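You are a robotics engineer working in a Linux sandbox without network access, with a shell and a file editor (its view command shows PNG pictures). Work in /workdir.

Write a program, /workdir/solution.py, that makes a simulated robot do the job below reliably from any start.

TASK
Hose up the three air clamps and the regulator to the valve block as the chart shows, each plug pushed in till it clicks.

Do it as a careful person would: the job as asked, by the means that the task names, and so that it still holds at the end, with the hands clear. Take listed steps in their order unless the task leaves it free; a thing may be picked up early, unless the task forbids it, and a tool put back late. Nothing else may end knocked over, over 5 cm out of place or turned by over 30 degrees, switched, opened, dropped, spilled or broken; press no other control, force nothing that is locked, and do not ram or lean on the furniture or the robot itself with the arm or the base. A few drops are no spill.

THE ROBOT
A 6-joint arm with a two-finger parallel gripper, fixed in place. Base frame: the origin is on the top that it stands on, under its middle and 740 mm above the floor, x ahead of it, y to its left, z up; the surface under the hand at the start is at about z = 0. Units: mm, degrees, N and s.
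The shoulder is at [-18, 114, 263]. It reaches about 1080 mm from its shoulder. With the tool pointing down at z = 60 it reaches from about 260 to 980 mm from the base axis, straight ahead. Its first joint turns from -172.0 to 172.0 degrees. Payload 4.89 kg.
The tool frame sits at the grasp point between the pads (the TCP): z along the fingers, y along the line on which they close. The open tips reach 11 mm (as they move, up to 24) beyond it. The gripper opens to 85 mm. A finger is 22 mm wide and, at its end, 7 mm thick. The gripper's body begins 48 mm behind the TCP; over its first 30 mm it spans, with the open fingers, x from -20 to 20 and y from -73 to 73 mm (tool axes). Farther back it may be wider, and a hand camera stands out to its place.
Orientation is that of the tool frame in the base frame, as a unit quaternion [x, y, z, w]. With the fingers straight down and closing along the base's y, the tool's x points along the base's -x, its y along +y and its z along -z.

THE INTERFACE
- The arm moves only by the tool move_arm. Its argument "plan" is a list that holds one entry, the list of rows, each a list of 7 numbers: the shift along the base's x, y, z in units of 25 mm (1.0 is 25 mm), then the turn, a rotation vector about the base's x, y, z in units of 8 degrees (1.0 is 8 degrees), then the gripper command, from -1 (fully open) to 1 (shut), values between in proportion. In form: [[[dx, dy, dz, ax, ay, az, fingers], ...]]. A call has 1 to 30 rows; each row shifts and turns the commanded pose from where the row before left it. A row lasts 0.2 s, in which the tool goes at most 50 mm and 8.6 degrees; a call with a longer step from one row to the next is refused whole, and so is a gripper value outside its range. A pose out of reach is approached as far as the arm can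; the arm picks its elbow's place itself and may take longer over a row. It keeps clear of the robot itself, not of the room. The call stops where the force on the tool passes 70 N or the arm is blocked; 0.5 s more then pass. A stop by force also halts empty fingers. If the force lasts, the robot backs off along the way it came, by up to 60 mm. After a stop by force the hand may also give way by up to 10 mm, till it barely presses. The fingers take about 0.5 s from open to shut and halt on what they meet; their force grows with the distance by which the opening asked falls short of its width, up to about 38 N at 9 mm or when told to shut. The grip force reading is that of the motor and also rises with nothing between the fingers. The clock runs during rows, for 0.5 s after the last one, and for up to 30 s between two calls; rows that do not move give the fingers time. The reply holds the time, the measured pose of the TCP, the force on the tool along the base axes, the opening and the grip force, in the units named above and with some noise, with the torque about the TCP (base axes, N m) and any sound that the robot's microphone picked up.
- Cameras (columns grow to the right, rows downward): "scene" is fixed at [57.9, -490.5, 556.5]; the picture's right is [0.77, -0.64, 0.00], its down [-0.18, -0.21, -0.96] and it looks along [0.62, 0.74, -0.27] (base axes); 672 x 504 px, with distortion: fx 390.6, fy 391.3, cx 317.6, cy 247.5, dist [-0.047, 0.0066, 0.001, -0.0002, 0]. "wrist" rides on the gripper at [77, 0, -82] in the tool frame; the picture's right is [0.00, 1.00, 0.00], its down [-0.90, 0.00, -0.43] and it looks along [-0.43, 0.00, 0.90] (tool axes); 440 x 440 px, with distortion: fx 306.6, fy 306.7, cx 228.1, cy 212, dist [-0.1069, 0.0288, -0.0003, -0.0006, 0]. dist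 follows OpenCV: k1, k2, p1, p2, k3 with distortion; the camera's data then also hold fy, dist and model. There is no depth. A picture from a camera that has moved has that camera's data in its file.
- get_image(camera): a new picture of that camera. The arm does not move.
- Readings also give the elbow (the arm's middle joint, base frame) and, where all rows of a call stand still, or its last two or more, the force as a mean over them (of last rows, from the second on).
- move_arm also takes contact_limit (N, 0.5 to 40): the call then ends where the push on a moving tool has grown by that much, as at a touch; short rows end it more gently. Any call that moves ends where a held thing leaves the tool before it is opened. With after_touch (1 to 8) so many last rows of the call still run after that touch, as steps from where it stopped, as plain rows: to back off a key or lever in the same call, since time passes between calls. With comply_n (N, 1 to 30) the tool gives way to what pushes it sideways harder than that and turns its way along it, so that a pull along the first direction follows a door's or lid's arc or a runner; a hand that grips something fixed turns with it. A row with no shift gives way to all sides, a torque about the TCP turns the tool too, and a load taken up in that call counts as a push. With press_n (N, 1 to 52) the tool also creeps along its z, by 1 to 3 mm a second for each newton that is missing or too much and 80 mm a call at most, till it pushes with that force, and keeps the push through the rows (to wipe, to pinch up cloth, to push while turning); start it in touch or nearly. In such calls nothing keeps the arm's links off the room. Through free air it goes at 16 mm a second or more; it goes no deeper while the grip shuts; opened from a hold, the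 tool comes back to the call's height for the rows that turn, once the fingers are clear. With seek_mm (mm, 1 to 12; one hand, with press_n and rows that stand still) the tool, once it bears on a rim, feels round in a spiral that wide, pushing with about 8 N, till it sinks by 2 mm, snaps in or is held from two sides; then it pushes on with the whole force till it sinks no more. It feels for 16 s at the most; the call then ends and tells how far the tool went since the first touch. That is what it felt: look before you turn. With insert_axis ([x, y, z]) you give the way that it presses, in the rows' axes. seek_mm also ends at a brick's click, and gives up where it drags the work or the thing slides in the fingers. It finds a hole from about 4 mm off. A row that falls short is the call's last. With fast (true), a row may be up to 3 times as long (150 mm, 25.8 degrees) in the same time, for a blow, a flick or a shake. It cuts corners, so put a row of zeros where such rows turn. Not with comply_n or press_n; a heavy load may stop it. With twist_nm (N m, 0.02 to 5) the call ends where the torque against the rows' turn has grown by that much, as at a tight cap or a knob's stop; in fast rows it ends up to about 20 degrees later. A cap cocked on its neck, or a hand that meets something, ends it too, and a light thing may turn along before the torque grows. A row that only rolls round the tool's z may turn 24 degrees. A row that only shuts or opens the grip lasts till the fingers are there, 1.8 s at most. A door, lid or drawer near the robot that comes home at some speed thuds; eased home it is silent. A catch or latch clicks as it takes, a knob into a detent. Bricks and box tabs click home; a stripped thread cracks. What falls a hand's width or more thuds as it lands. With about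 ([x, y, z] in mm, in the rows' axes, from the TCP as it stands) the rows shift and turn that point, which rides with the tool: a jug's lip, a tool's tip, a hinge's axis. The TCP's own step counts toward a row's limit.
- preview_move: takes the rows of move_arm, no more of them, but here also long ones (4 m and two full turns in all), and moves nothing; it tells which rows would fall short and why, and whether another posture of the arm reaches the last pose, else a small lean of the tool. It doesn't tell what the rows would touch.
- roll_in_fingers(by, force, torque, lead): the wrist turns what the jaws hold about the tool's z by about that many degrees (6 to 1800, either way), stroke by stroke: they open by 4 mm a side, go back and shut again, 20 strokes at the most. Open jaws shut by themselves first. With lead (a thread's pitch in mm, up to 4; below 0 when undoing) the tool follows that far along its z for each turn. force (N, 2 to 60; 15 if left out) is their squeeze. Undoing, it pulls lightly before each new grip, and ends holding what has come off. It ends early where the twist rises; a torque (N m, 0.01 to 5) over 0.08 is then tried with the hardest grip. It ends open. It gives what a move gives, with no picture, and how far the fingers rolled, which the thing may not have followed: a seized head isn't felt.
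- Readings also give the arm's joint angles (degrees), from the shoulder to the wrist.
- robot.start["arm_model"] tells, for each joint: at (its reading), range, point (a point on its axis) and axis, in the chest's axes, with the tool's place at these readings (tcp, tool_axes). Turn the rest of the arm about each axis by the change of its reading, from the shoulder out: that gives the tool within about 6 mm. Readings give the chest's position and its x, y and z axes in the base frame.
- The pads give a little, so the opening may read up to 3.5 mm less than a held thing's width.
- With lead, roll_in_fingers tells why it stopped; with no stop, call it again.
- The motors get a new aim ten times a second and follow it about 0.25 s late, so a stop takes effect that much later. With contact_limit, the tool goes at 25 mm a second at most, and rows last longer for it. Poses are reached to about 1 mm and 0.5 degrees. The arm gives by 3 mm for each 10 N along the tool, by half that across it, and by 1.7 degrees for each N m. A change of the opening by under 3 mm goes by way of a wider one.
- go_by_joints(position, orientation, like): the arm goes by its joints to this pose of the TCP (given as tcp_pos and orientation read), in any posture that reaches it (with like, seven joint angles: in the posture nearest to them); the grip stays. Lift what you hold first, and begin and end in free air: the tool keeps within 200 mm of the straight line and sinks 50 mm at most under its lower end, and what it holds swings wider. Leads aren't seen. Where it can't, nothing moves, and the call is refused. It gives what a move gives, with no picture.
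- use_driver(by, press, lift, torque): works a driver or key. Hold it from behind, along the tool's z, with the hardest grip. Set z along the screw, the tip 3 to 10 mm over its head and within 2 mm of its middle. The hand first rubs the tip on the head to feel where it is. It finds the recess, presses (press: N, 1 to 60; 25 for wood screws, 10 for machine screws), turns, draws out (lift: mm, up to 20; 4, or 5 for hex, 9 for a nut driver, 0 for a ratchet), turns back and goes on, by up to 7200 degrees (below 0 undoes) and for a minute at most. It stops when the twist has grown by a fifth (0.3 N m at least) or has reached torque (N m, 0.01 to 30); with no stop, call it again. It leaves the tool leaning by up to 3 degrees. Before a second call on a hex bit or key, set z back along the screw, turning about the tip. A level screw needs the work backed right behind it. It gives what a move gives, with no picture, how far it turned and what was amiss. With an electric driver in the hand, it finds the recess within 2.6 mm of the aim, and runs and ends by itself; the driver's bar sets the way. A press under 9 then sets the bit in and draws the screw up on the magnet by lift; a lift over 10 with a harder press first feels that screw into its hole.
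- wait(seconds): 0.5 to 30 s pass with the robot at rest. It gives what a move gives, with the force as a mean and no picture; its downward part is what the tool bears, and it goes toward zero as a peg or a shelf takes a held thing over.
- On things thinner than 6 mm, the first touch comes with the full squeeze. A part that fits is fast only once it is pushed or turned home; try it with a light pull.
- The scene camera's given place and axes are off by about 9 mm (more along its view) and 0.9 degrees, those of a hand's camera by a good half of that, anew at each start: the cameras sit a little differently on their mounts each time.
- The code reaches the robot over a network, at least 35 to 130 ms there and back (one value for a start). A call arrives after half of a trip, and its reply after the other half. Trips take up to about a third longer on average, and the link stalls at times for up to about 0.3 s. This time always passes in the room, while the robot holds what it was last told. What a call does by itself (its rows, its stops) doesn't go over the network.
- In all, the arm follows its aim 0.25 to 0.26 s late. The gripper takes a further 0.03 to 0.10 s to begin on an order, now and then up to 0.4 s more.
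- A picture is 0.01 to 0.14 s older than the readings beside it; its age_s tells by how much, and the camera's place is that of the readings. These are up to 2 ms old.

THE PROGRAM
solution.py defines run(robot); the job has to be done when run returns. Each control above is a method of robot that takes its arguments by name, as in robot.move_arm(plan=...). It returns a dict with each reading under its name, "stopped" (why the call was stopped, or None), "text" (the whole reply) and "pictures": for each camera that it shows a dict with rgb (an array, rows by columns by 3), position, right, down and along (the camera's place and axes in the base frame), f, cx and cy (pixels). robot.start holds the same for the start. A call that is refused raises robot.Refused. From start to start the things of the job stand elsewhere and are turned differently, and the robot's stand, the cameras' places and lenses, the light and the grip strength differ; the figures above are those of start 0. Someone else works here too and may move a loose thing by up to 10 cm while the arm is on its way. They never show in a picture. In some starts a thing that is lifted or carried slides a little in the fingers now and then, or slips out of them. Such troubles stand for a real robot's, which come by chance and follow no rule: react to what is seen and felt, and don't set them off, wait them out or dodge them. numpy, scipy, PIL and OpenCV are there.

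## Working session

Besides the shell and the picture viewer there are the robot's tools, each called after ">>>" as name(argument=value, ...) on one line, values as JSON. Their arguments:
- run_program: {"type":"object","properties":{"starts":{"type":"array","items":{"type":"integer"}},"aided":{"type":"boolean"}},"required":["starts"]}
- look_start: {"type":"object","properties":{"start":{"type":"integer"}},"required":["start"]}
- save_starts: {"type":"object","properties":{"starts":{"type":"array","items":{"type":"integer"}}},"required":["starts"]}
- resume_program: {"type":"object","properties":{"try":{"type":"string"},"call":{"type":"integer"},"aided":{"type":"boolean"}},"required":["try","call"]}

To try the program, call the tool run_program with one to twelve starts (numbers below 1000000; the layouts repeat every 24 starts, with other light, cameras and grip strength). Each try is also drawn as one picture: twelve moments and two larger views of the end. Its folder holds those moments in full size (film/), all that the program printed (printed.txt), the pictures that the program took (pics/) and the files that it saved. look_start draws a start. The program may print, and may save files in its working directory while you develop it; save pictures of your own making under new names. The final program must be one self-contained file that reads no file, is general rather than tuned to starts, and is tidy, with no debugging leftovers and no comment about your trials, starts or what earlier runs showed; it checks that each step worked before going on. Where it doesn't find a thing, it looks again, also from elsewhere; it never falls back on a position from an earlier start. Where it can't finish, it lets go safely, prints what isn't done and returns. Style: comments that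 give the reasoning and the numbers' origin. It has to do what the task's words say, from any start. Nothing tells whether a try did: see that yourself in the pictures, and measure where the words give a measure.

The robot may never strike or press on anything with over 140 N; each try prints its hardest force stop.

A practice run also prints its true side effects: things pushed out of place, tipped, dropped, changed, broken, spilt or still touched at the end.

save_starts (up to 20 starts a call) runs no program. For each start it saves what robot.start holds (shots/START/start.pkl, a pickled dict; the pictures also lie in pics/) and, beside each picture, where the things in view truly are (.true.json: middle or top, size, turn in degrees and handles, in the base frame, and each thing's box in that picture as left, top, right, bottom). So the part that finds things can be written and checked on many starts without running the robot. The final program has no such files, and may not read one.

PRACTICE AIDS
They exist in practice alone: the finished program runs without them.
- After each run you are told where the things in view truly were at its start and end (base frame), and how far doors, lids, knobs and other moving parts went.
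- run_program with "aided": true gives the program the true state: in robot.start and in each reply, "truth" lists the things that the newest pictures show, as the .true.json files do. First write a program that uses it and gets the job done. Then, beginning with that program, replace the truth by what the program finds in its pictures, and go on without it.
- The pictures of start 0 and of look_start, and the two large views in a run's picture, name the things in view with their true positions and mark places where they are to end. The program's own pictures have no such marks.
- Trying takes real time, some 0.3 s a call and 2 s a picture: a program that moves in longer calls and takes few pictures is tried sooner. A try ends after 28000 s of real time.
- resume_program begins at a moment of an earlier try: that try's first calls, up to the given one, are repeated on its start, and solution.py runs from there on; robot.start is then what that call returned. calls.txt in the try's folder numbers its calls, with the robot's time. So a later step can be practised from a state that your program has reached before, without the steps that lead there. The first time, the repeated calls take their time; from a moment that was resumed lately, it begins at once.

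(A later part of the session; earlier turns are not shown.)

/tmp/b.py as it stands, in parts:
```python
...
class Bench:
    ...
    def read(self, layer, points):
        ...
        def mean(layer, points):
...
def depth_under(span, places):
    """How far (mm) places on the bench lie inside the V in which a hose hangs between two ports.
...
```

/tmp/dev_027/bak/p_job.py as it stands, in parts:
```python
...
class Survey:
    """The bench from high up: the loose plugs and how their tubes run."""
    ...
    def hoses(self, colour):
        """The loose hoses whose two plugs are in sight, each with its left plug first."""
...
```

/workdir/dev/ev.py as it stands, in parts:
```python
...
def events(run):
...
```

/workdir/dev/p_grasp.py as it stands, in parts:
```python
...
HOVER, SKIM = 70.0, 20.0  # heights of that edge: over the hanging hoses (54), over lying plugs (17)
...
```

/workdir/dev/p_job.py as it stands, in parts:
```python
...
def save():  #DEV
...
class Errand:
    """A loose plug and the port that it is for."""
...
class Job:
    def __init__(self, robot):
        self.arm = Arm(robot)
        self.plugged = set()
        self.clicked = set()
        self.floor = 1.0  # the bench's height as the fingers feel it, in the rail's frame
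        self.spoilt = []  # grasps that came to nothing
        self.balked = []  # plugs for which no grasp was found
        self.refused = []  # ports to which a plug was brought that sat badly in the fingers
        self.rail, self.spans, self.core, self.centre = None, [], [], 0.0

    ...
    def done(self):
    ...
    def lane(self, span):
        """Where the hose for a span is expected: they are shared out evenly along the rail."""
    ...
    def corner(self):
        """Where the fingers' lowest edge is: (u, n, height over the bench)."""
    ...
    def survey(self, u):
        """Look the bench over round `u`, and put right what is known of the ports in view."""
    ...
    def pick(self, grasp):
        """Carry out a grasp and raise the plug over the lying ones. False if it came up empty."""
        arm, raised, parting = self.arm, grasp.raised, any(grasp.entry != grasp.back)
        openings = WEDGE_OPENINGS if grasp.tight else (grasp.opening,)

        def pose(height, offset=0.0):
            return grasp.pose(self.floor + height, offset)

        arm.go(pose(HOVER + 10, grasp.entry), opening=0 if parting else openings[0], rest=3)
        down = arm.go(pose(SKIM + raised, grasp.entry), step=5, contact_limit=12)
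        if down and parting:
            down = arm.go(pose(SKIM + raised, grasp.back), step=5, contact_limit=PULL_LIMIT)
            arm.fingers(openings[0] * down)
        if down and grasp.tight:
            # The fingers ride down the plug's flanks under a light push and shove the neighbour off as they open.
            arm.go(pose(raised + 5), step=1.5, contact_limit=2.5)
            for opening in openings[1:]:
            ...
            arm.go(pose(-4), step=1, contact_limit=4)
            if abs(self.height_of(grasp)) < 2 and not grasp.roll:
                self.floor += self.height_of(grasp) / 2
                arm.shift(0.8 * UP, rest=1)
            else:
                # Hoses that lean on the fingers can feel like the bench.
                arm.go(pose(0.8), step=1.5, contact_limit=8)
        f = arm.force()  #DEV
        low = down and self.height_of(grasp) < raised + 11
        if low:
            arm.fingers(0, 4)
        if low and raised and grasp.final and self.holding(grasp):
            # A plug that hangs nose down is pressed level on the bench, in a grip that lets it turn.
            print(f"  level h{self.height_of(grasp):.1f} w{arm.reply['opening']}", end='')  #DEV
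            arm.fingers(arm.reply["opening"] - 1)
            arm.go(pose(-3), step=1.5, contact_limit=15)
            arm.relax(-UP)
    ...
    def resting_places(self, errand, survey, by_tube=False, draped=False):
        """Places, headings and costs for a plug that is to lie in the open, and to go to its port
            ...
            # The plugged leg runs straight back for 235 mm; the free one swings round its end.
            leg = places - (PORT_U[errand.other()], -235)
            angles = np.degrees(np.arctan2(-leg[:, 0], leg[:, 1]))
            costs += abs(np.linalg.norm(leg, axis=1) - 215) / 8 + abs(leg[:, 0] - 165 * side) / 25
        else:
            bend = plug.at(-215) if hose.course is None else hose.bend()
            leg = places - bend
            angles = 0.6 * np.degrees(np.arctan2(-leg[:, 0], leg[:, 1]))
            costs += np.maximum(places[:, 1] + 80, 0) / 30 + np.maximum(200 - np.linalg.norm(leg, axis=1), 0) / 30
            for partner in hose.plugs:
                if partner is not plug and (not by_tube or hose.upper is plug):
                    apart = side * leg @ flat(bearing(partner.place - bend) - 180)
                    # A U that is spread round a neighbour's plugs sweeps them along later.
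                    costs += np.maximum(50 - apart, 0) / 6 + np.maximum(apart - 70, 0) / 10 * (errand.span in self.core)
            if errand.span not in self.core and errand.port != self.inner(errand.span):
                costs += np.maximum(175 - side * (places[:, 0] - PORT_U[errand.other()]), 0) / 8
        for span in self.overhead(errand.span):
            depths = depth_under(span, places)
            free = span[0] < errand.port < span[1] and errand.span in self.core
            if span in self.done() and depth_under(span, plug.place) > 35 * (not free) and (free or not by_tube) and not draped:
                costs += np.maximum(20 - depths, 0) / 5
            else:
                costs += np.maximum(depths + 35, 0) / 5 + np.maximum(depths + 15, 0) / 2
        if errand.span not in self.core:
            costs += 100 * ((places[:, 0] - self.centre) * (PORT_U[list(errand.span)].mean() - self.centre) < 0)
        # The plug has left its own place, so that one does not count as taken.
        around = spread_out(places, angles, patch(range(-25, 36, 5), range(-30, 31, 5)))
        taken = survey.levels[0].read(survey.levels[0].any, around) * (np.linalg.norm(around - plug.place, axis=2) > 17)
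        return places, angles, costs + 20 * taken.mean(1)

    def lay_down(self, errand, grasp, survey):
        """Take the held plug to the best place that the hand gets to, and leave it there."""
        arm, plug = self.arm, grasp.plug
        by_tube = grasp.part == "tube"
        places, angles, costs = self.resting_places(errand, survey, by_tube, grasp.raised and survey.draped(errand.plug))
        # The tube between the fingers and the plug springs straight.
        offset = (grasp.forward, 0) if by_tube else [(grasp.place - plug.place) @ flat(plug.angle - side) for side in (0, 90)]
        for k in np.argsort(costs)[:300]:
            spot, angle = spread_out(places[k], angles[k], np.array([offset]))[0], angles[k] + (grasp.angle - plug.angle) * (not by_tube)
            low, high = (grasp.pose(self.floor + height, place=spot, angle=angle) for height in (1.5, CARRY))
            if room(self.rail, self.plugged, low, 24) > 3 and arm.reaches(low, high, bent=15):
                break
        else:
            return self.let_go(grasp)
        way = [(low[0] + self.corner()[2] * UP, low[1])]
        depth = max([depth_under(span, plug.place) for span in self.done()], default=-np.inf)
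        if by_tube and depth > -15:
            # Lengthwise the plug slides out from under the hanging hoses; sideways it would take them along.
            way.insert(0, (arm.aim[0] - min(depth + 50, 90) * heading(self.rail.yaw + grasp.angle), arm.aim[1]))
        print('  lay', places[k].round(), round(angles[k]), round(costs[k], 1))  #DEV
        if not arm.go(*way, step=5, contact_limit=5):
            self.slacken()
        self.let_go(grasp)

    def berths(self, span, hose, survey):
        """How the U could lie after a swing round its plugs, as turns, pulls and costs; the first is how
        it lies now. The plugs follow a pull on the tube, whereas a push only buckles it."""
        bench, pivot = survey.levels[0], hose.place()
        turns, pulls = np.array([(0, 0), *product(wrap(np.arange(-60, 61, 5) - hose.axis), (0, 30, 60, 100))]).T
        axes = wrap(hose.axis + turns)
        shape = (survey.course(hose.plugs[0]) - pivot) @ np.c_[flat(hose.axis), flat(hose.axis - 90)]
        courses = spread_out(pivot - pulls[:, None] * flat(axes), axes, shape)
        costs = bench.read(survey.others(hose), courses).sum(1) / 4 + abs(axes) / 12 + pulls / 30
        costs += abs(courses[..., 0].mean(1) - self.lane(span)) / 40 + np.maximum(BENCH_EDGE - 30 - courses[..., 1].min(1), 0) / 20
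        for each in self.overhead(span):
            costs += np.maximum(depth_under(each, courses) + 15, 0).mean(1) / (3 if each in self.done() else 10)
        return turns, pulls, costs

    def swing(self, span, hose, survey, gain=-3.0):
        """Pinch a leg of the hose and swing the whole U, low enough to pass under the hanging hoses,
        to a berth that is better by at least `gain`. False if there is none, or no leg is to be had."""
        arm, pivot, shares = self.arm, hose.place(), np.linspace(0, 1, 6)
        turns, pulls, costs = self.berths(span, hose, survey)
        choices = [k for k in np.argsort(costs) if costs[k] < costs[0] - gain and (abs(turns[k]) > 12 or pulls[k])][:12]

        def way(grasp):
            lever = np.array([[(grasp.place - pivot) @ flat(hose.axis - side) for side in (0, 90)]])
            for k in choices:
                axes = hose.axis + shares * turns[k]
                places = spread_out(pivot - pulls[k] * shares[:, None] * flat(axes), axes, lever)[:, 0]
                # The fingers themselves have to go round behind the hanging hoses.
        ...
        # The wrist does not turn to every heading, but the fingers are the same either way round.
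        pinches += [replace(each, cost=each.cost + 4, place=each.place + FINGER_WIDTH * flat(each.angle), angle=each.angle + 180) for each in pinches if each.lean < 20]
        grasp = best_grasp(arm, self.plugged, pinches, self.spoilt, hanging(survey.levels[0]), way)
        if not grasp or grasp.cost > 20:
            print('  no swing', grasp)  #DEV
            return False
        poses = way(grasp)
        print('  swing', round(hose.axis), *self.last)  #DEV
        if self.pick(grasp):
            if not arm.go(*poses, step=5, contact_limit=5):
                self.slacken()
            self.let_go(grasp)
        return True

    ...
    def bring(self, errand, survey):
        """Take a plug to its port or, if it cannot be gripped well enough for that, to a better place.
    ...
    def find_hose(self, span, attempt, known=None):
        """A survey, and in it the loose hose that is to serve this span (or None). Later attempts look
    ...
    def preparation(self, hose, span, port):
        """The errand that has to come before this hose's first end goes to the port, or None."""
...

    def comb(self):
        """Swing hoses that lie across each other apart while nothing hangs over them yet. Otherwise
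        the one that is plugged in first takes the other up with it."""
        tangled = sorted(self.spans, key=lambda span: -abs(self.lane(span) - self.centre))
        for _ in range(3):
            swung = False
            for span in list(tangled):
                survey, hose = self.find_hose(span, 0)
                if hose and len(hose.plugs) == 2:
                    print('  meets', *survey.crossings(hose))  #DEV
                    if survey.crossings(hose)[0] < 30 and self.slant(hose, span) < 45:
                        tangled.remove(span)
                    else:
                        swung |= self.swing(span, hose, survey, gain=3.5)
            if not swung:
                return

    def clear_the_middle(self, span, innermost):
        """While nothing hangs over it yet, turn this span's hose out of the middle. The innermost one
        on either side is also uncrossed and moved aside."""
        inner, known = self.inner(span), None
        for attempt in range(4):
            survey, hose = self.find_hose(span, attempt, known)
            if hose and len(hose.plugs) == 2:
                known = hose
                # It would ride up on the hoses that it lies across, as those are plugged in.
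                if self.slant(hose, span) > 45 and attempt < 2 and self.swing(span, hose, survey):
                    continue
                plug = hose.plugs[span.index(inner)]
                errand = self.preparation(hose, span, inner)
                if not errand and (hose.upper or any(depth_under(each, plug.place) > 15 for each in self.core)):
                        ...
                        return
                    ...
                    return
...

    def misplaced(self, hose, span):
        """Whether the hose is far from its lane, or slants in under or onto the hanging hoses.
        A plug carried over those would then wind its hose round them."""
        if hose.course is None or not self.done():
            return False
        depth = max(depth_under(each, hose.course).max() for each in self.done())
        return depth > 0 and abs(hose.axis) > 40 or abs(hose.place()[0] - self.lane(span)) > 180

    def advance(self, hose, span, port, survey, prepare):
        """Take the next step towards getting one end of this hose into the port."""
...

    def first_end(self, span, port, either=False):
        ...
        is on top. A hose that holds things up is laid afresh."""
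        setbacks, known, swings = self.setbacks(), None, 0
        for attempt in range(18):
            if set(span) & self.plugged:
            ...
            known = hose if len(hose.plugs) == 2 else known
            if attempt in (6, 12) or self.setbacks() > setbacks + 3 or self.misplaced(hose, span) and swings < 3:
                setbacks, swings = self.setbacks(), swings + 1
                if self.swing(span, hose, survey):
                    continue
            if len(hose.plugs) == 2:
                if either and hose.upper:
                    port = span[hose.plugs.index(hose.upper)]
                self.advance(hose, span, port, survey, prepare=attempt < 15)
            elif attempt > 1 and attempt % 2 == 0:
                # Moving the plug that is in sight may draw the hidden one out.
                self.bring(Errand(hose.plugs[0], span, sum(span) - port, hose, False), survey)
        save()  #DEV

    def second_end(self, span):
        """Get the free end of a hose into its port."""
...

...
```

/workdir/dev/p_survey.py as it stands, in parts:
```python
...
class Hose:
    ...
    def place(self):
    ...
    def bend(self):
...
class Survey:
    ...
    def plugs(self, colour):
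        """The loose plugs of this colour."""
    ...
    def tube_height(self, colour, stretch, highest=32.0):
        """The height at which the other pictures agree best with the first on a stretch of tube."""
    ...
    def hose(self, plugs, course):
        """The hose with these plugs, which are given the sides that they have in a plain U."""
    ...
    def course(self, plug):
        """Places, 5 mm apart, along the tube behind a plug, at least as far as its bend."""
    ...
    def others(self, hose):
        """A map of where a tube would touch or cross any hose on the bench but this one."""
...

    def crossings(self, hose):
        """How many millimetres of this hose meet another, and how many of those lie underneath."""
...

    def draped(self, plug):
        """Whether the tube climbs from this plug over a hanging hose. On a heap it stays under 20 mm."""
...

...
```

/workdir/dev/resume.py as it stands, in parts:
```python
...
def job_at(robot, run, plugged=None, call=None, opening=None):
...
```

View /workdir/dev/m1.png

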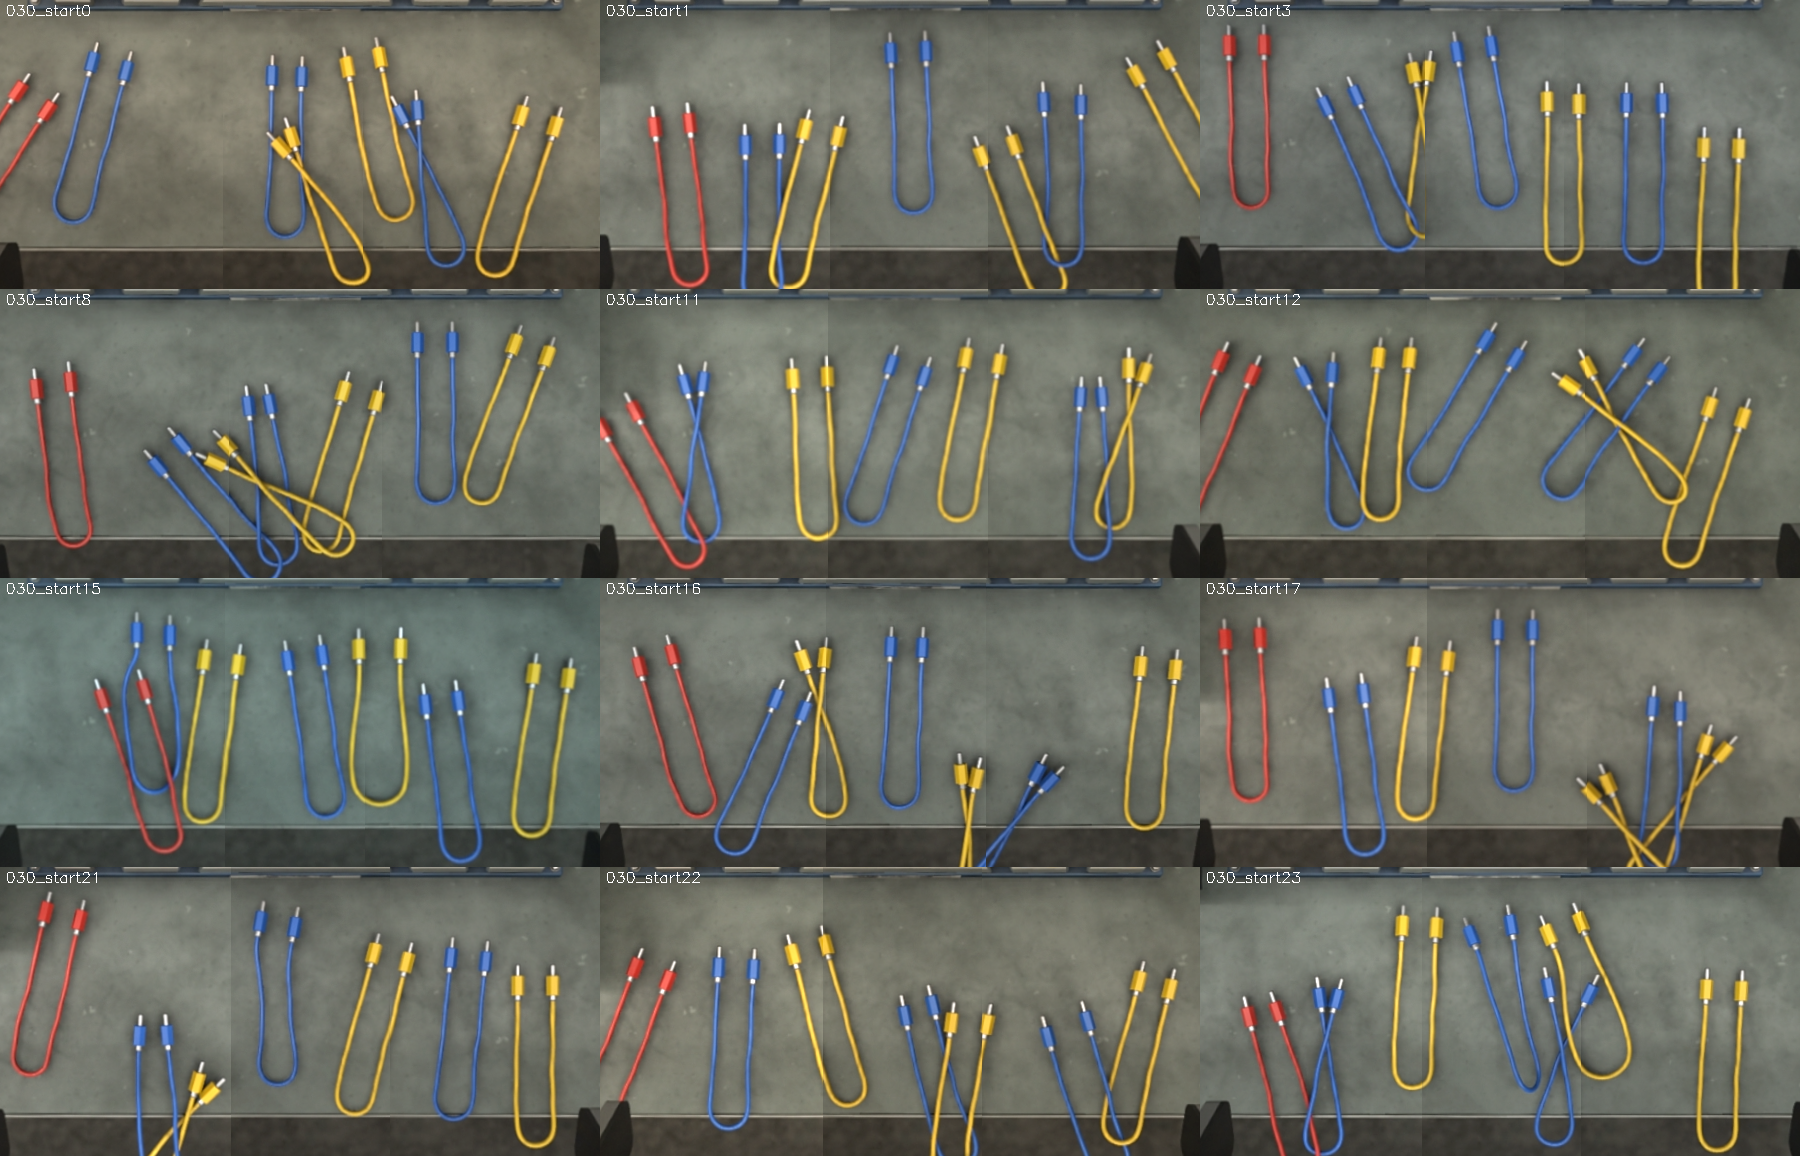

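```bash
cd /workdir/dev; python3 - <<'E'
import re,glob,collections
st=collections.defaultdict(lambda:[0,0])
for f in glob.glob('/workdir/runs/02[4-8]*/out.txt'):
    for m in re.finditer(r'pick \S+ \[(\w+)(!?) [^\n]*?o\d+( z\d+)?[^\n]*?\] h(-?[\d.]+) f\d+ w([\d.]+) (MISS)?',open(f).read()):
        z=int(m.group(3)[2:]) if m.group(3) else 0; h=float(m.group(4))-z
        if h>3: st[(m.group(1)=='body',z>0,int(h//2*2))][bool(m.group(6))]+=1
for k in sorted(st): print(k,st[k],end='; ')
E
python3 - <<'E'
s=open('/workdir/dev/p_job.py').read()
a=s.index('    def comb(self):'); b=s.index('    def clear_the_middle(self')
s=s[:a]+s[b:]
def rep(x,y):
    global s
    assert s.count(x)==1,(x,s.count(x)); s=s.replace(x,y)
rep('''        self.rail, self.spans, self.core''','''        self.laid = []  # for which port a plug was laid down, and where
        self.swung = []  # the spans whose hoses were swung
        self.rail, self.spans, self.core''')
rep('''        arm, pivot, shares = self.arm, hose.place(), np.linspace(0, 1, 6)
''','''        # Every swing brings a hose that is linked with another nearer to the edge, so four is the most.
        if hose.course is None or self.swung.count(span) >= 4:
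            return False
        arm, pivot, shares = self.arm, hose.place(), np.linspace(0, 1, 6)
''')
rep('''        if self.pick(grasp):
            if not arm.go(*poses, step=5''','''        self.swung.append(span)
        if self.pick(grasp):
            if not arm.go(*poses, step=5''')
rep("shape = (survey.course(hose.plugs[0]) - pivot)","shape = (hose.course - pivot)")
rep('''        arm.go(pose(HOVER + 10, grasp.entry), opening=0 if parting else openings[0], rest=3)''',
'''        # The fingers narrow before they come down, so as not to shut on a hose that stands high.
        arm.go(arm.aim, arm.aim, pose(HOVER + 10, grasp.entry), opening=0 if parting else openings[0], rest=3)''')
rep('''            costs += np.maximum(places[:, 1] + 80, 0) / 30 + np.maximum(200 - np.linalg.norm(leg, axis=1), 0) / 30
''','''            # If the other plug is out of sight, this one goes far enough from the bend to draw it along.
            short = (290 if hose.course is None else 200) - np.linalg.norm(leg, axis=1)
            costs += np.maximum(places[:, 1] + 80, 0) / 30 + np.maximum(short, 0) / (15 if hose.course is None else 30)
            # Laid across a neighbour, the leg would link the two.
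            costs += 5 * survey.levels[0].read(survey.others(hose), places[:, None] - leg[:, None] * np.linspace(0.1, 0.7, 20)[:, None]).mean(1)
''')
rep('''        # The plug has left its own place''','''        # Where it was laid before, it turned out to be no better off.
        costs += sum(5 * np.exp(-(np.linalg.norm(places - place, axis=1) / 35) ** 2) for port, place in self.laid if port == errand.port)
        # The plug has left its own place''')
rep('''        way = [(low[0] + self.corner()[2] * UP, low[1])]
''','''        self.laid.append((errand.port, places[k]))
        way = [(low[0] + self.corner()[2] * UP, low[1])]
''')
rep('''        setbacks, known, swings = self.setbacks(), None, 0
''','''        setbacks, known, halves = self.setbacks(), None, 0
''')
rep('''            if attempt in (6, 12) or self.setbacks() > setbacks + 3 or self.misplaced(hose, span) and swings < 3:
                setbacks, swings = self.setbacks(), swings + 1
                if self.swing(span, hose, survey):
                    continue
''','''            if self.misplaced(hose, span) and self.swing(span, hose, survey, gain=2):
                continue
            if attempt in (7, 13) or self.setbacks() > setbacks + 3:
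                setbacks = self.setbacks()
                if self.swing(span, hose, survey):
                    continue
''')
rep('''            elif attempt > 1 and attempt % 2 == 0:
                # Moving the plug that is in sight may draw the hidden one out.
                self.bring(Errand(hose.plugs[0], span, sum(span) - port, hose, False), survey)
''','''            elif (halves := halves + 1) > 4:
                self.bring(Errand(hose.plugs[0], span, port, hose), survey)
            elif halves % 2 == 0:
                # Moving the plug that is in sight may draw the hidden one out; at worst, plugging it in does.
                self.bring(Errand(hose.plugs[0], span, sum(span) - port, hose, False), survey)
''')
rep("attempt < 2 and self.swing(span, hose, survey):","attempt < 2 and self.swing(span, hose, survey, gain=2):")
open('/workdir/dev/p_job.py','w').write(s)
s=open('/workdir/dev/p_survey.py').read()
a=s.index('    def crossings(self'); b=s.index('    def draped(self')
open('/workdir/dev/p_survey.py','w').write(s[:a]+s[b:])
E
cat t_smoke.py | head -30; cat resume.py
```

```text
(False, False, 4) [3, 4]; (False, False, 6) [1, 0]; (False, False, 8) [0, 1]; (False, False, 10) [1, 0]; (False, False, 12) [0, 1]; (False, True, 2) [1, 0]; (False, True, 4) [1, 0]; (True, False, 2) [6, 0]; (True, False, 4) [4, 3]; (True, False, 6) [20, 4]; (True, False, 8) [2, 3]; (True, False, 10) [0, 6]; (True, False, 12) [0, 6]; (True, False, 14) [0, 6]; (True, False, 16) [0, 1]; (True, False, 18) [0, 4]; (True, False, 20) [0, 1]; (True, True, 8) [0, 1]; (True, True, 10) [0, 1]; (True, True, 20) [0, 2]; from ev import *
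import types, resume, time
for s,i,span,port in [(96,0,(8,12),8),(96,2,(8,12),8),(108,0,(8,12),8),(108,8,(5,11),5),(108,21,(8,12),8),(99,1,(2,7),7)]:
    l=events(f'021_start{s}'); robot=types.SimpleNamespace(start=dict(l['start']))
    job=resume.job_at(robot,f'021_start{s}',plugged=l['ev'][i][2])
    sv=Survey(job.rail,l['ev'][i][1]); rank=sorted(job.spans,key=lambda e:PORT_U[list(e)].mean()).index(span); lane=np.linspace(-187,421,7)[rank]
    sv.tethers=[port for span in job.spans for port in span if set(span) & job.plugged == {port}]
    hose=min(sv.hoses(PORT_COLOUR[port]),key=lambda h:abs(h.place()[0]-lane)); e=job.preparation(hose,span,port)
    print(s,i,hose,e and (e.plug,e.port))
    if e:
        for t in (False,True):
            p,a,c=job.resting_places(e,sv,t); k=c.argmin(); print('   ->',p[k].round(),a[k].round(),c[k].round(1))
        h=l['ev'][i+1]
        if h[0]=='hover':
            job.inspect=lambda plug,b:(Bench(job.rail,h[1],h[3].height),h[3]); print('   ',job.find_grasp(e,sv))
"""Dev only: build a Job in the middle of an earlier try."""
import pickle, glob, types
from p_job import *
import p_job
class Counting:
    def __init__(self, robot, n=0):
        self._r, self.n = robot, n
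        self.start, self.Refused = dict(robot.start), robot.Refused
    def __getattr__(self, name):
        f = getattr(self._r, name)
        def call(**k):
            self.n += 1; p_job.LOG['calls'] = self.n
            return f(**k)
        return call
def job_at(robot, run, plugged=None, call=None, opening=None):
    l = pickle.load(open(glob.glob(f'/workdir/runs/{run}*/log.pkl')[0], 'rb'))
    base = l.get('start') or pickle.load(open(sorted(glob.glob('/workdir/shots/*/start.pkl'))[0], 'rb'))
    for k in ('arm_model', 'chest position'): robot.start[k] = base[k]
    job = Job.__new__(Job)
    job.arm = Arm(robot); job.arm.mount = l['mount']; job.rail = l['rail']
    if opening is not None: job.arm.grip = 1 - 2 * opening / 85
    job.spans = [(0,3),(1,6),(2,7),(4,10),(5,11),(8,12),(9,13)]
    job.floor = 1.0; job.spoilt = []; job.balked = []; job.refused = []
    if call is not None:
        st = [s for s in l['states'] if s[0] <= call][-1]; plugged = st[1]; job.floor = st[2]
    job.plugged = set(plugged); job.clicked = set(plugged); job.core = [(4,10),(5,11)]; job.centre = PORT_U[[4,10,5,11]].mean()
    p_job.LOG.update(rail=job.rail, mount=job.arm.mount, start=dict(base, pictures=None))
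    return job
```

```bash
cd /workdir/dev; sed -i 's/self.height_of(grasp) < raised + 11/self.height_of(grasp) < raised + 9/' p_job.py; sed -i 's/job.refused = \[\]/job.refused = []; job.laid = []; job.swung = []/' resume.py; cat > t_sm2.py <<'E'
from ev import *
import types, resume, time
for run,i,span in [('028_start203',25,(9,13)),('028_start203',29,(9,13)),('028_start203',55,(1,6)),('028_start203',78,(0,3)),('028_start208',28,(8,12)),('028_start208',29,(8,12)),('028_start209',27,(8,12)),('028_start209',69,(9,13)),('028_start192',73,(2,7)),('028_start192',8,(2,7))]:
    l=events(run); robot=types.SimpleNamespace(start=dict(l['start']))
    job=resume.job_at(robot,run,plugged=l['ev'][i][2])
    sv=Survey(job.rail,l['ev'][i][1])
    sv.tethers=[port for span in job.spans for port in span if set(span) & job.plugged == {port}]
    hose=min(sv.hoses(PORT_COLOUR[span[0]]),key=lambda h:abs(h.place()[0]-job.lane(span)))
    job.pick=lambda g:None
    hs=[] if hose.course is None else [int(sv.tube_height(hose.plugs[0].colour,hose.course[k:k+10],60.)) for k in range(0,80,10)]
    print(run,i,hose,round(hose.axis),job.misplaced(hose,span),hs); job.swing(span,hose,sv,gain=2)
    for pl,port in zip(hose.plugs,span):
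        p,a,c=job.resting_places(Errand(pl,span,port,hose,False),sv); k=c.argmin(); print('   ->',p[k].round(),a[k].round(),c[k].round(1),end='')
    print()
E
python3 t_sm2.py 2>&1 | grep -v crossed; echo p_job > current.txt
```

```text
028_start203 25 [y(457,-93,-66|0.89), y(468,-109,-62|0.87)] -63 True [9, 9, 3, 14, 47, 40, 29, 20]
  swing -63 -10 0.0 13.2 1.3
   -> [417. -61.] -28.0 2.1   -> [ 420. -189.] -51.0 2.6
028_start203 29 [y(422,-124,-33|0.97)] -33 False []
   -> [422. -52.] -15.0 2.7
028_start203 55 [b(-148,-114,-14|0.97), b(-175,-115,13|0.97)]X0 -3 False [11, 14, 11, 7, 5, 5, 6, 8]
   -> [-244.  -74.] 10.0 2.8   -> [-95. -99.] -11.0 1.0
028_start203 78 [r(-192,-122,68|0.97), r(-177,-90,70|0.97)] 69 True [6, 4, 7, 15, 17, 25, 5, 4]
  swing 69 0 0.0 16.6 0.1
   -> [-216. -130.] 47.0 0.3   -> [-177.  -74.] 37.0 0.4
028_start208 28 [b(330,-178,-108|0.95), b(322,-212,-107|0.96)] -103 True [9, 13, 18, 17, 34, 43, 34, 24]
  swing -103 0 0.0 26.4 3.3
   -> [ 346. -162.] -58.0 0.8   -> [ 370. -196.] -61.0 8.8
028_start208 29 [b(384,-228,-142|0.96), b(416,-263,-115|0.94)] -108 True [5, 4, 28, 32, 6, 3, 3, 6]
  swing -108 -55 0.0 11.8 5.2
   -> [ 392. -132.] -43.0 1.5   -> [ 408. -199.] -56.0 16.7
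028_start209 27 [b(306,-113,0|0.77), b(322,-109,12|0.88)] 8 False [18, 27, 35, 43, 11, 0, 1, 2]
   -> [ 266. -161.] 14.0 5.2   -> [ 418. -165.] -15.0 2.0
028_start209 69 [y(366,-72,-90|0.85), y(379,-130,-88|0.88)] -85 True [25, 32, 34, 29, 26, 45, 48, 49]
  no swing None
   -> [414. -80.] -49.0 0.8   -> [ 395. -146.] -58.0 0.4
028_start192 73 [y(201,-89,-37|0.95), y(223,-104,-28|0.91)] -34 True [14, 19, 18, 15, 12, 11, 12, 12]
  swing -34 -40 100.0 18.2 8.0
   -> [ 89. -49.] 1.0 18.4   -> [ 175. -192.] -26.0 31.3
028_start192 8 [y(56,-148,47|0.98), y(38,-174,72|0.98)]X1 59 False [10, 9, 7, 6, 17, 17, 18, 14]
  swing 59 0 0.0 8.9 4.2
   -> [ -64. -180.] 44.0 2.2   -> [  6. -62.] 29.0 3.5
```

```bash
cd /workdir/dev; python3 - <<'E'
s=open('/workdir/dev/p_job.py').read()
def rep(x,y):
    global s
    assert s.count(x)==1,(x,s.count(x)); s=s.replace(x,y)
rep('''        """Whether the hose is far from its lane, or slants in under or onto the hanging hoses.
        A plug carried over those would then wind its hose round them."""
        if hose.course is None or not self.done():
            return False
        depth = max(depth_under(each, hose.course).max() for each in self.done())
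''','''        """Whether the hose is far from its lane, or slants in under the hanging hoses.
        A plug carried over those would then wind its hose round them."""
        depth = max(depth_under(each, hose.course).max() for each in self.done())
''')
rep('''            if self.misplaced(hose, span) and self.swing(span, hose, survey, gain=2):
                continue
            if attempt in (7, 13) or self.setbacks() > setbacks + 3:
                setbacks = self.setbacks()
                if self.swing(span, hose, survey):
                    continue
''','''            if attempt in (7, 13) or self.setbacks() > setbacks + 3:
                setbacks = self.setbacks()
                if self.swing(span, hose, survey):
                    continue
            if len(hose.plugs) == 2 and self.done() and self.disentangle(hose, span, port, survey):
                continue
''')
rep('''    def advance(self, hose, span, port, survey, prepare):''','''    def disentangle(self, hose, span, port, survey):
        """Take the step that this hose needs if it is mixed up with the hanging ones. False if it needs none."""
        heights = survey.leg_heights(hose)
        print('  legs', *heights)  #DEV
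        # On a heap a tube stays under 26 mm; the hanging hoses are 32 mm up at their lowest.
        if max(heights) < 30:
            return self.misplaced(hose, span) and self.swing(span, hose, survey, gain=2)
        # A U that has one leg over a hanging hose and one under it is unhooked by taking the upper leg inwards.
        return min(heights) < 24 and self.bring(Errand(hose.plugs[np.argmax(heights)], span, port, hose), survey)

    def advance(self, hose, span, port, survey, prepare):''')
open('/workdir/dev/p_job.py','w').write(s)
s=open('/workdir/dev/p_survey.py').read()
rep('''    def draped(self, plug):''','''    def leg_heights(self, hose):
        """For each plug, how high its leg rises on the way to the bend."""
        return [max(self.tube_height(plug.colour, self.course(plug)[k:k + 10], 60.0) for k in (5, 15, 25)) for plug in hose.plugs]

    def draped(self, plug):''')
open('/workdir/dev/p_survey.py','w').write(s)
E
cat > t_legs.py <<'E'
from ev import *
import io,contextlib,re
SP=[(0,3),(1,6),(2,7),(4,10),(5,11),(8,12),(9,13)]
for run in sys.argv[1:]:
    l=events(run); rail=l['rail']; out=run[4:]+': '
    t=open(glob.glob(f'/workdir/runs/{run}*/out.txt')[0]).read(); last=None
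    for m in re.finditer(r'#(\d+) c\d+ t\d+ survey.*\n(?:  crossed.*\n)*  hose \[(\w)\((-?\d+),[^\n]*\), \w\(',t):
        i=int(m.group(1)); e=l['ev'][i]
        if len(e[2])<4 or last==(m.group(2),int(m.group(3))//20): continue
        last=(m.group(2),int(m.group(3))//20)
        sv=Survey(rail,e[1]); sv.tethers=[p for s in SP for p in s if set(s)&e[2]=={p}]
        col={'r':'red','b':'blue','y':'yellow'}[m.group(2)]
        with contextlib.redirect_stdout(io.StringIO()): hs=[h for h in sv.hoses(col) if len(h.plugs)==2]
        h=min(hs,key=lambda h:abs(h.plugs[0].place[0]-int(m.group(3)))); H=sv.leg_heights(h)
        out+=f'{i}{col[0]}:{H[0]:.0f}/{H[1]:.0f}{"*" if max(H)>=30 and min(H)<24 else ""} '
    print(out,flush=True)
E
(python3 t_legs.py 028_start203 028_start208 028_start204 028_start214 028_start199 028_start206 > l1.txt &  python3 t_legs.py 028_start209 028_start192 028_start200 028_start201 028_start207 028_start213 > l2.txt; wait); cat l1.txt l2.txt
```

```text
start203: 19b:19/15 25y:8/41* 49y:5/5 55b:13/8 57b:10/9 78r:11/25 79r:5/5 
start208: 28b:41/19* 29b:37/5* 30b:30/12* 35b:40/6* 38b:45/5* 41b:44/6* 42b:34/6* 44b:6/34* 47b:36/6* 52b:43/7* 54b:18/4 57b:19/4 60b:21/3 67y:3/3 74y:22/9 84b:3/3 93r:4/4 106b:22/5 107b:10/56* 
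start204: 18b:8/39* 20b:11/25 23b:8/16 25b:7/11 32y:3/4 38y:8/5 44b:10/5 46b:9/9 52r:4/4 
start214: 24b:10/12 30y:9/20 34y:12/9 36y:13/10 42y:4/4 48b:5/5 59r:5/5 
start199: 18b:13/4 24y:25/14 28y:6/5 33y:5/5 38y:4/5 39y:3/4 45y:4/4 51b:4/4 60r:4/4 
start206: 18b:5/14 19b:4/45* 21b:4/44* 27b:46/7* 36y:2/2 43y:4/4 49b:4/4 55r:4/4 
start209: 27b:2/40* 29b:3/37* 31b:3/39* 69y:48/39 71y:31/19* 72y:47/29 75y:49/44 84y:20/51* 86y:57/5* 89y:48/3* 95y:4/4 101b:3/3 107r:3/2 
start192: 29b:15/8 34b:14/10 44b:17/8 47b:15/10 66y:5/5 73y:19/12 79y:7/10 84y:10/9 86y:10/10 92y:12/24 93y:16/31* 95y:13/33* 96y:11/32* 98y:10/36* 104b:5/5 112r:5/4 
start200: 24b:4/4 30y:4/4 36y:9/11 53b:10/26 54b:5/5 60r:5/5 
start201: 18b:5/5 24y:4/5 31y:5/5 37b:5/5 46r:4/4 
start207: 22b:4/3 28y:4/4 35y:5/5 41b:20/12 49r:6/18 50r:6/15 
start213: 18b:4/4 24y:4/4 30y:10/10 36b:38/10* 38b:36/8* 44r:4/4 
```

```bash
cd /workdir/dev; python3 tops.py 028_start204 18 028_start206 19,21,27 028_start213 36,38 028_start209 27,84 028_start192 93,98; python3 brief.py 028_start204:18-25 028_start206:18-30 028_start213:36-41 | cut -c1-200
```

```text
== 028_start204

#18 s320 hose [b(294,-74,-47), b(318,-97,-55)] 1 afresh [tube a-74 l35 y6 r0.0 o26 z20 e[ 11. -12.] x[0. 0.] c15.7] 340 pick b(318,-97,-55) [tube a-74 l35 y6 r0.0 o26 z20 e[ 11. -12.] x[0. 0.] c15.7] 
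#20 s209 hose [b(306,-76,-68), b(320,-101,-59)] 2 afresh [tube a-211 l10 y43 r0.0 o26 e[-18. -9.] x[0. 0.] c10.4] 340 pick b(306,-76,-68) [tube a-211 l10 y43 r0.0 o26 e[-18. -9.] x[0. 0.] c10.4] h1.0 
#21 s244 hose [b(236,-127,25|0.85)] 1 options [stem a16 l0 o21 z7 e[-11. 12.] x[-27. 8.] c24.8] [tube a-54 l35 y16 r0.0 o26 z12 c13.8] afresh [tube a-81 l10 y16 r0.0 o26 z22 c13.5] 340 pick b(236,-127
#23 s224 hose [b(261,-141,41|0.84), b(295,-122,53,z31)] 1 pick b(294,-120,50,z35) [body a-5 l45 y-10 r0 o35 z28 c4.7] h26.8 f1 w17.2 move lay [359. -90.] 12 0.8; 
#25 s293 hose [b(250,-131,31), b(357,-91,8)] 1 pick b(250,-131,30|0.82) [body a-6 l45 o30 e[ 17. -22.] x[ 33. -34.] c2.4] h0.9 f1 w17.4 3A r0 False| True; 
== 028_start206

#18 s320 hose [b(301,-66,-61), b(324,-101,-59)] 1 afresh [tube a-212 l10 y37 r0.0 o26 e[-14. -11.] x[0. 0.] c10.2] 340 pick b(301,-66,-61) [tube a-212 l10 y37 r0.0 o26 e[-14. -11.] x[0. 0.] c10.2] h0.
#19 s205 hose [b(217,-101,10), b(238,-100,23)] 2 options [body! a-12 l45 o23 z7 e[-5. 3.] c23.2] [tube a-83 l10 y-11 r0.0 o26 z22 c15.8] afresh [tube a-167 l10.0 o26 e[ 1. -4.] x[0. 0.] c5.6] 340 pick
#21 s268 hose [b(318,-98,-2), b(242,-124,44,z19)]X1 1 options [body! a-8 l35 o23 z13 e[-24. -21.] c17.3] [tube a-82 l10 y-5 r0.0 o26 z22 c15.8] afresh [tube a-166 l10 y9 r0.0 o26 e[-8. -1.] x[0. 0.] c
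#24 s315 hose [b(305,-90,7), b(237,-125,51,z19)]X1 1 options [body! a-8 l35 o23 z7 e[ -5. -58.] x[ 7. -70.] c18.8] [tube a-64 l10 y-5 r0.0 o26 z22 c15.3] afresh [tube a-146 l10 y5 r0.0 o26 e[-12. -2.]
#27 s265 hose [b(236,-123,46,z19), b(278,-89,33)] 1 pick b(279,-89,32) [body a-10 l10 o30 e[ 29. -24.] x[ 41. -36.] c10.1] h0.9 f2 w17.5 move lay [358. -81.] 5 0.9; 
#29 s370 hose [b(231,-88,26), b(358,-63,-2)] 1 pick b(232,-89,22) [body a-6 l45 o30 c0.0] h0.9 f3 w17.3 3A r0 False home True; 
== 028_start213

#36 s-86 hose [b(-76,-169,20), b(-107,-186,46)]X0 1 pick b(-76,-170,20) [body a-6 l45 o29 c4.3] h0.5 f1 w17.3 move lay [-164. -193.] 29 1.3; 
#38 s-57 hose [b(-163,-192,28), b(-112,-169,20)] 1 pick b(-112,-170,19) [body a-6 l45 o30 c0.0] h1.2 f1 w16.9 2A r0 OK; 
#41 s-2 mate (b(-68,-174,72), 9, 9) 80 pick b(-68,-174,72) [body a-6 l45 o30 c0.0] h1.0 f0 w17.2 GREEN CLOSE r0 False home True; 
```

View /workdir/dev/m1.png

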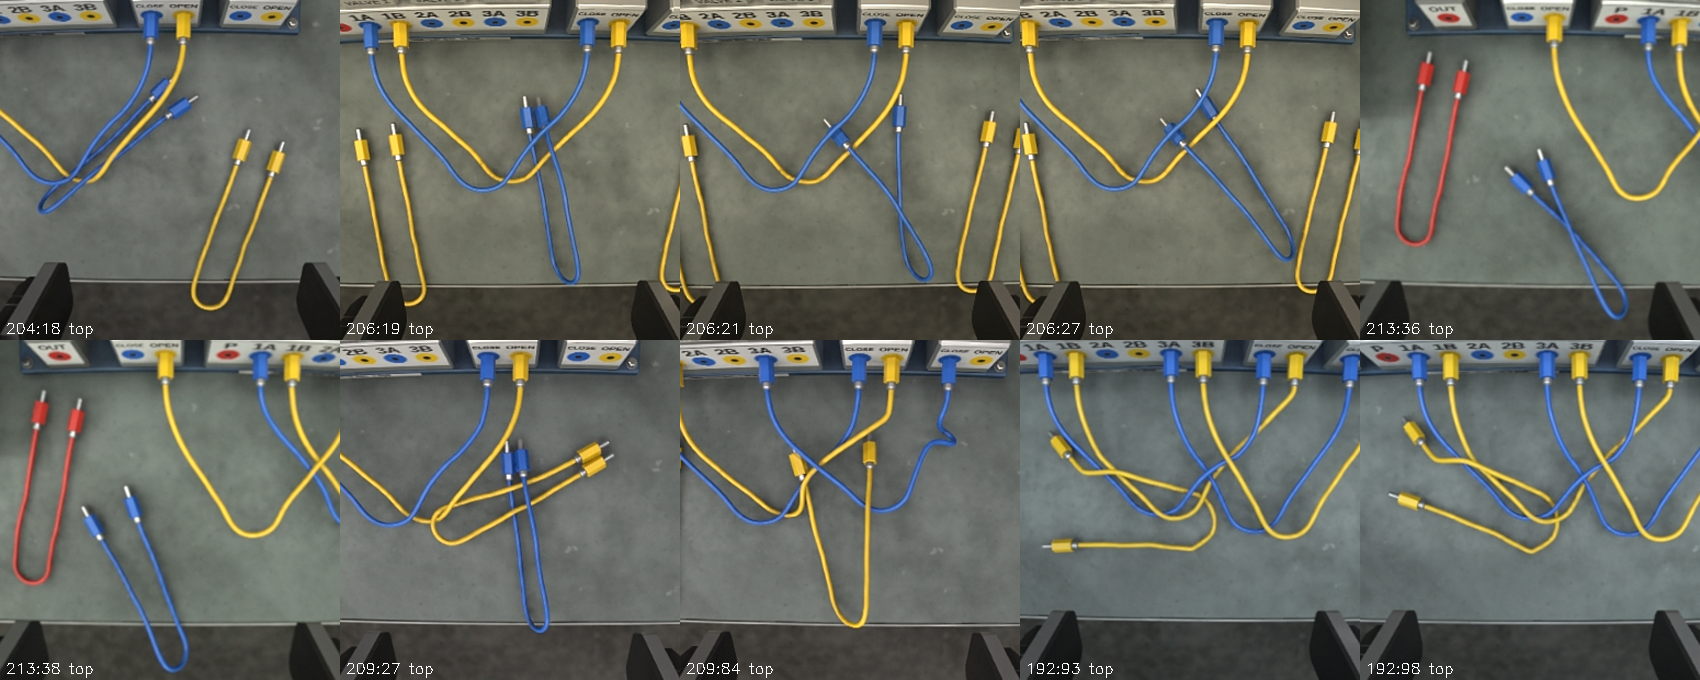

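```bash
cd /workdir/dev; python3 - <<'E'
s=open('/workdir/dev/p_job.py').read()
a=s.index('    def misplaced(self'); b=s.index('    def second_end(self')
new='''    def next_errands(self, hose, span, port, survey, prepare):
        """The errand that brings one end of this hose nearer to the port, and one for the other plug
        in case the first cannot be done. None if the whole hose has been swung instead."""
        other = sum(span) - port
        errands = [Errand(hose.plugs[span.index(each)], span, each, hose, each == port) for each in (port, other)]
        depth = max([depth_under(each, hose.course).max() for each in self.done()], default=-np.inf)
        # On a heap a tube stays under 26 mm; the hanging hoses are 32 mm up at their lowest.
        low, high = (0, 0) if depth < -60 else sorted(heights := survey.leg_heights(hose))
        if high: print('  legs', *heights)  #DEV
        if high > 30 and low < 24:
            # With one leg over a hanging hose and one under it, only the upper one goes inwards without winding round it.
            upper = np.argmax(heights)
            return [Errand(hose.plugs[upper], span, port, hose), Errand(hose.plugs[1 - upper], span, other, hose, False)]
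        # The same winding threatens a hose that slants in under them, or lies far from its lane.
        misplaced = depth > 0 and abs(hose.axis) > 40 or self.done() and abs(hose.place()[0] - self.lane(span)) > 180
        if high <= 30 and misplaced and self.swing(span, hose, survey, gain=2):
            return None
        before = prepare and self.preparation(hose, span, port)
        return [before, replace(errands[before.port == port], plug_in=False)] if before else errands

    def first_end(self, span, port, either=False):
        """Get one end of a loose hose into this port; with `either`, into the other one if its plug
        is on top. Where that makes no headway, the other plug is moved or the hose is swung."""
        setbacks, known, halves = self.setbacks(), None, 0
        for attempt in range(18):
            if set(span) & self.plugged:
                break
            survey, hose = self.find_hose(span, attempt, known)
            if not hose or set(span) & self.plugged:
                continue
            if len(hose.plugs) == 1:
                # Moving the plug that is in sight may draw the hidden one out; at worst, plugging it in does.
                halves += 1
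                if halves > 4 or halves % 2 == 0:
                    self.bring(Errand(hose.plugs[0], span, port if halves > 4 else sum(span) - port, hose, halves > 4), survey)
                continue
            known = hose
            if attempt in (7, 13) or self.setbacks() > setbacks + 3:
                setbacks = self.setbacks()
                if self.swing(span, hose, survey):
                    continue
            if either and hose.upper:
                port = span[hose.plugs.index(hose.upper)]
            errands = self.next_errands(hose, span, port, survey, prepare=attempt < 15) or []
            stuck = attempt % 4 == 3 and self.setbacks() > setbacks
            any(self.bring(errand, survey) for errand in (errands[::-1] if stuck else errands))
        save()  #DEV

'''
s=s[:a]+new+s[b:]
s=s.replace("low, high = (0, 0) if depth < -60 else sorted(heights := survey.leg_heights(hose))\n","heights = survey.leg_heights(hose) if depth > -60 else (0, 0)\n        low, high = sorted(heights)\n")
s=s.replace("in case the first cannot be done. None if the whole hose has been swung instead.","in case the first cannot be done. There are none if the whole hose has been swung instead.")
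s=s.replace("gain=2):\n            return None\n","gain=2):\n            return []\n").replace("prepare=attempt < 15) or []","prepare=attempt < 15)")
open('/workdir/dev/p_job.py','w').write(s)
E
sed -i 's/job.misplaced(hose,span),hs); job.swing(span,hose,sv,gain=2)/len(hose.plugs)==2 and [(e.plug,e.port,e.plug_in) for e in job.next_errands(hose,span,job.inner(span),sv,True)])/' t_sm2.py; python3 t_sm2.py 2>&1 | grep -v "crossed\|->" | cut -c1-200; cat current.txt
```

```text
  legs 8.0 41.0
028_start203 25 [y(457,-93,-66|0.89), y(468,-109,-62|0.87)] -63 [(y(468,-109,-62|0.87), 9, True), (y(457,-93,-66|0.89), 13, False)]
028_start203 29 [y(422,-124,-33|0.97)] -33 False
028_start203 55 [b(-148,-114,-14|0.97), b(-175,-115,13|0.97)]X0 -3 [(b(-148,-114,-14|0.97), 1, False), (b(-175,-115,13|0.97), 6, False)]
  legs 11.0 25.0
  swing 69 0 0.0 16.6 0.1
028_start203 78 [r(-192,-122,68|0.97), r(-177,-90,70|0.97)] 69 []
  legs 41.0 19.0
028_start208 28 [b(330,-178,-108|0.95), b(322,-212,-107|0.96)] -103 [(b(330,-178,-108|0.95), 8, True), (b(322,-212,-107|0.96), 12, False)]
  legs 37.0 5.0
028_start208 29 [b(384,-228,-142|0.96), b(416,-263,-115|0.94)] -108 [(b(384,-228,-142|0.96), 8, True), (b(416,-263,-115|0.94), 12, False)]
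  legs 2.0 40.0
028_start209 27 [b(306,-113,0|0.77), b(322,-109,12|0.88)] 8 [(b(322,-109,12|0.88), 8, True), (b(306,-113,0|0.77), 12, False)]
  legs 48.0 39.0
028_start209 69 [y(366,-72,-90|0.85), y(379,-130,-88|0.88)] -85 [(y(366,-72,-90|0.85), 9, True), (y(379,-130,-88|0.88), 13, False)]
  legs 19.0 12.0
  swing -34 -40 100.0 18.2 8.0
028_start192 73 [y(201,-89,-37|0.95), y(223,-104,-28|0.91)] -34 []
028_start192 8 [y(56,-148,47|0.98), y(38,-174,72|0.98)]X1 59 [(y(38,-174,72|0.98), 7, False), (y(56,-148,47|0.98), 2, False)]
p_job
```

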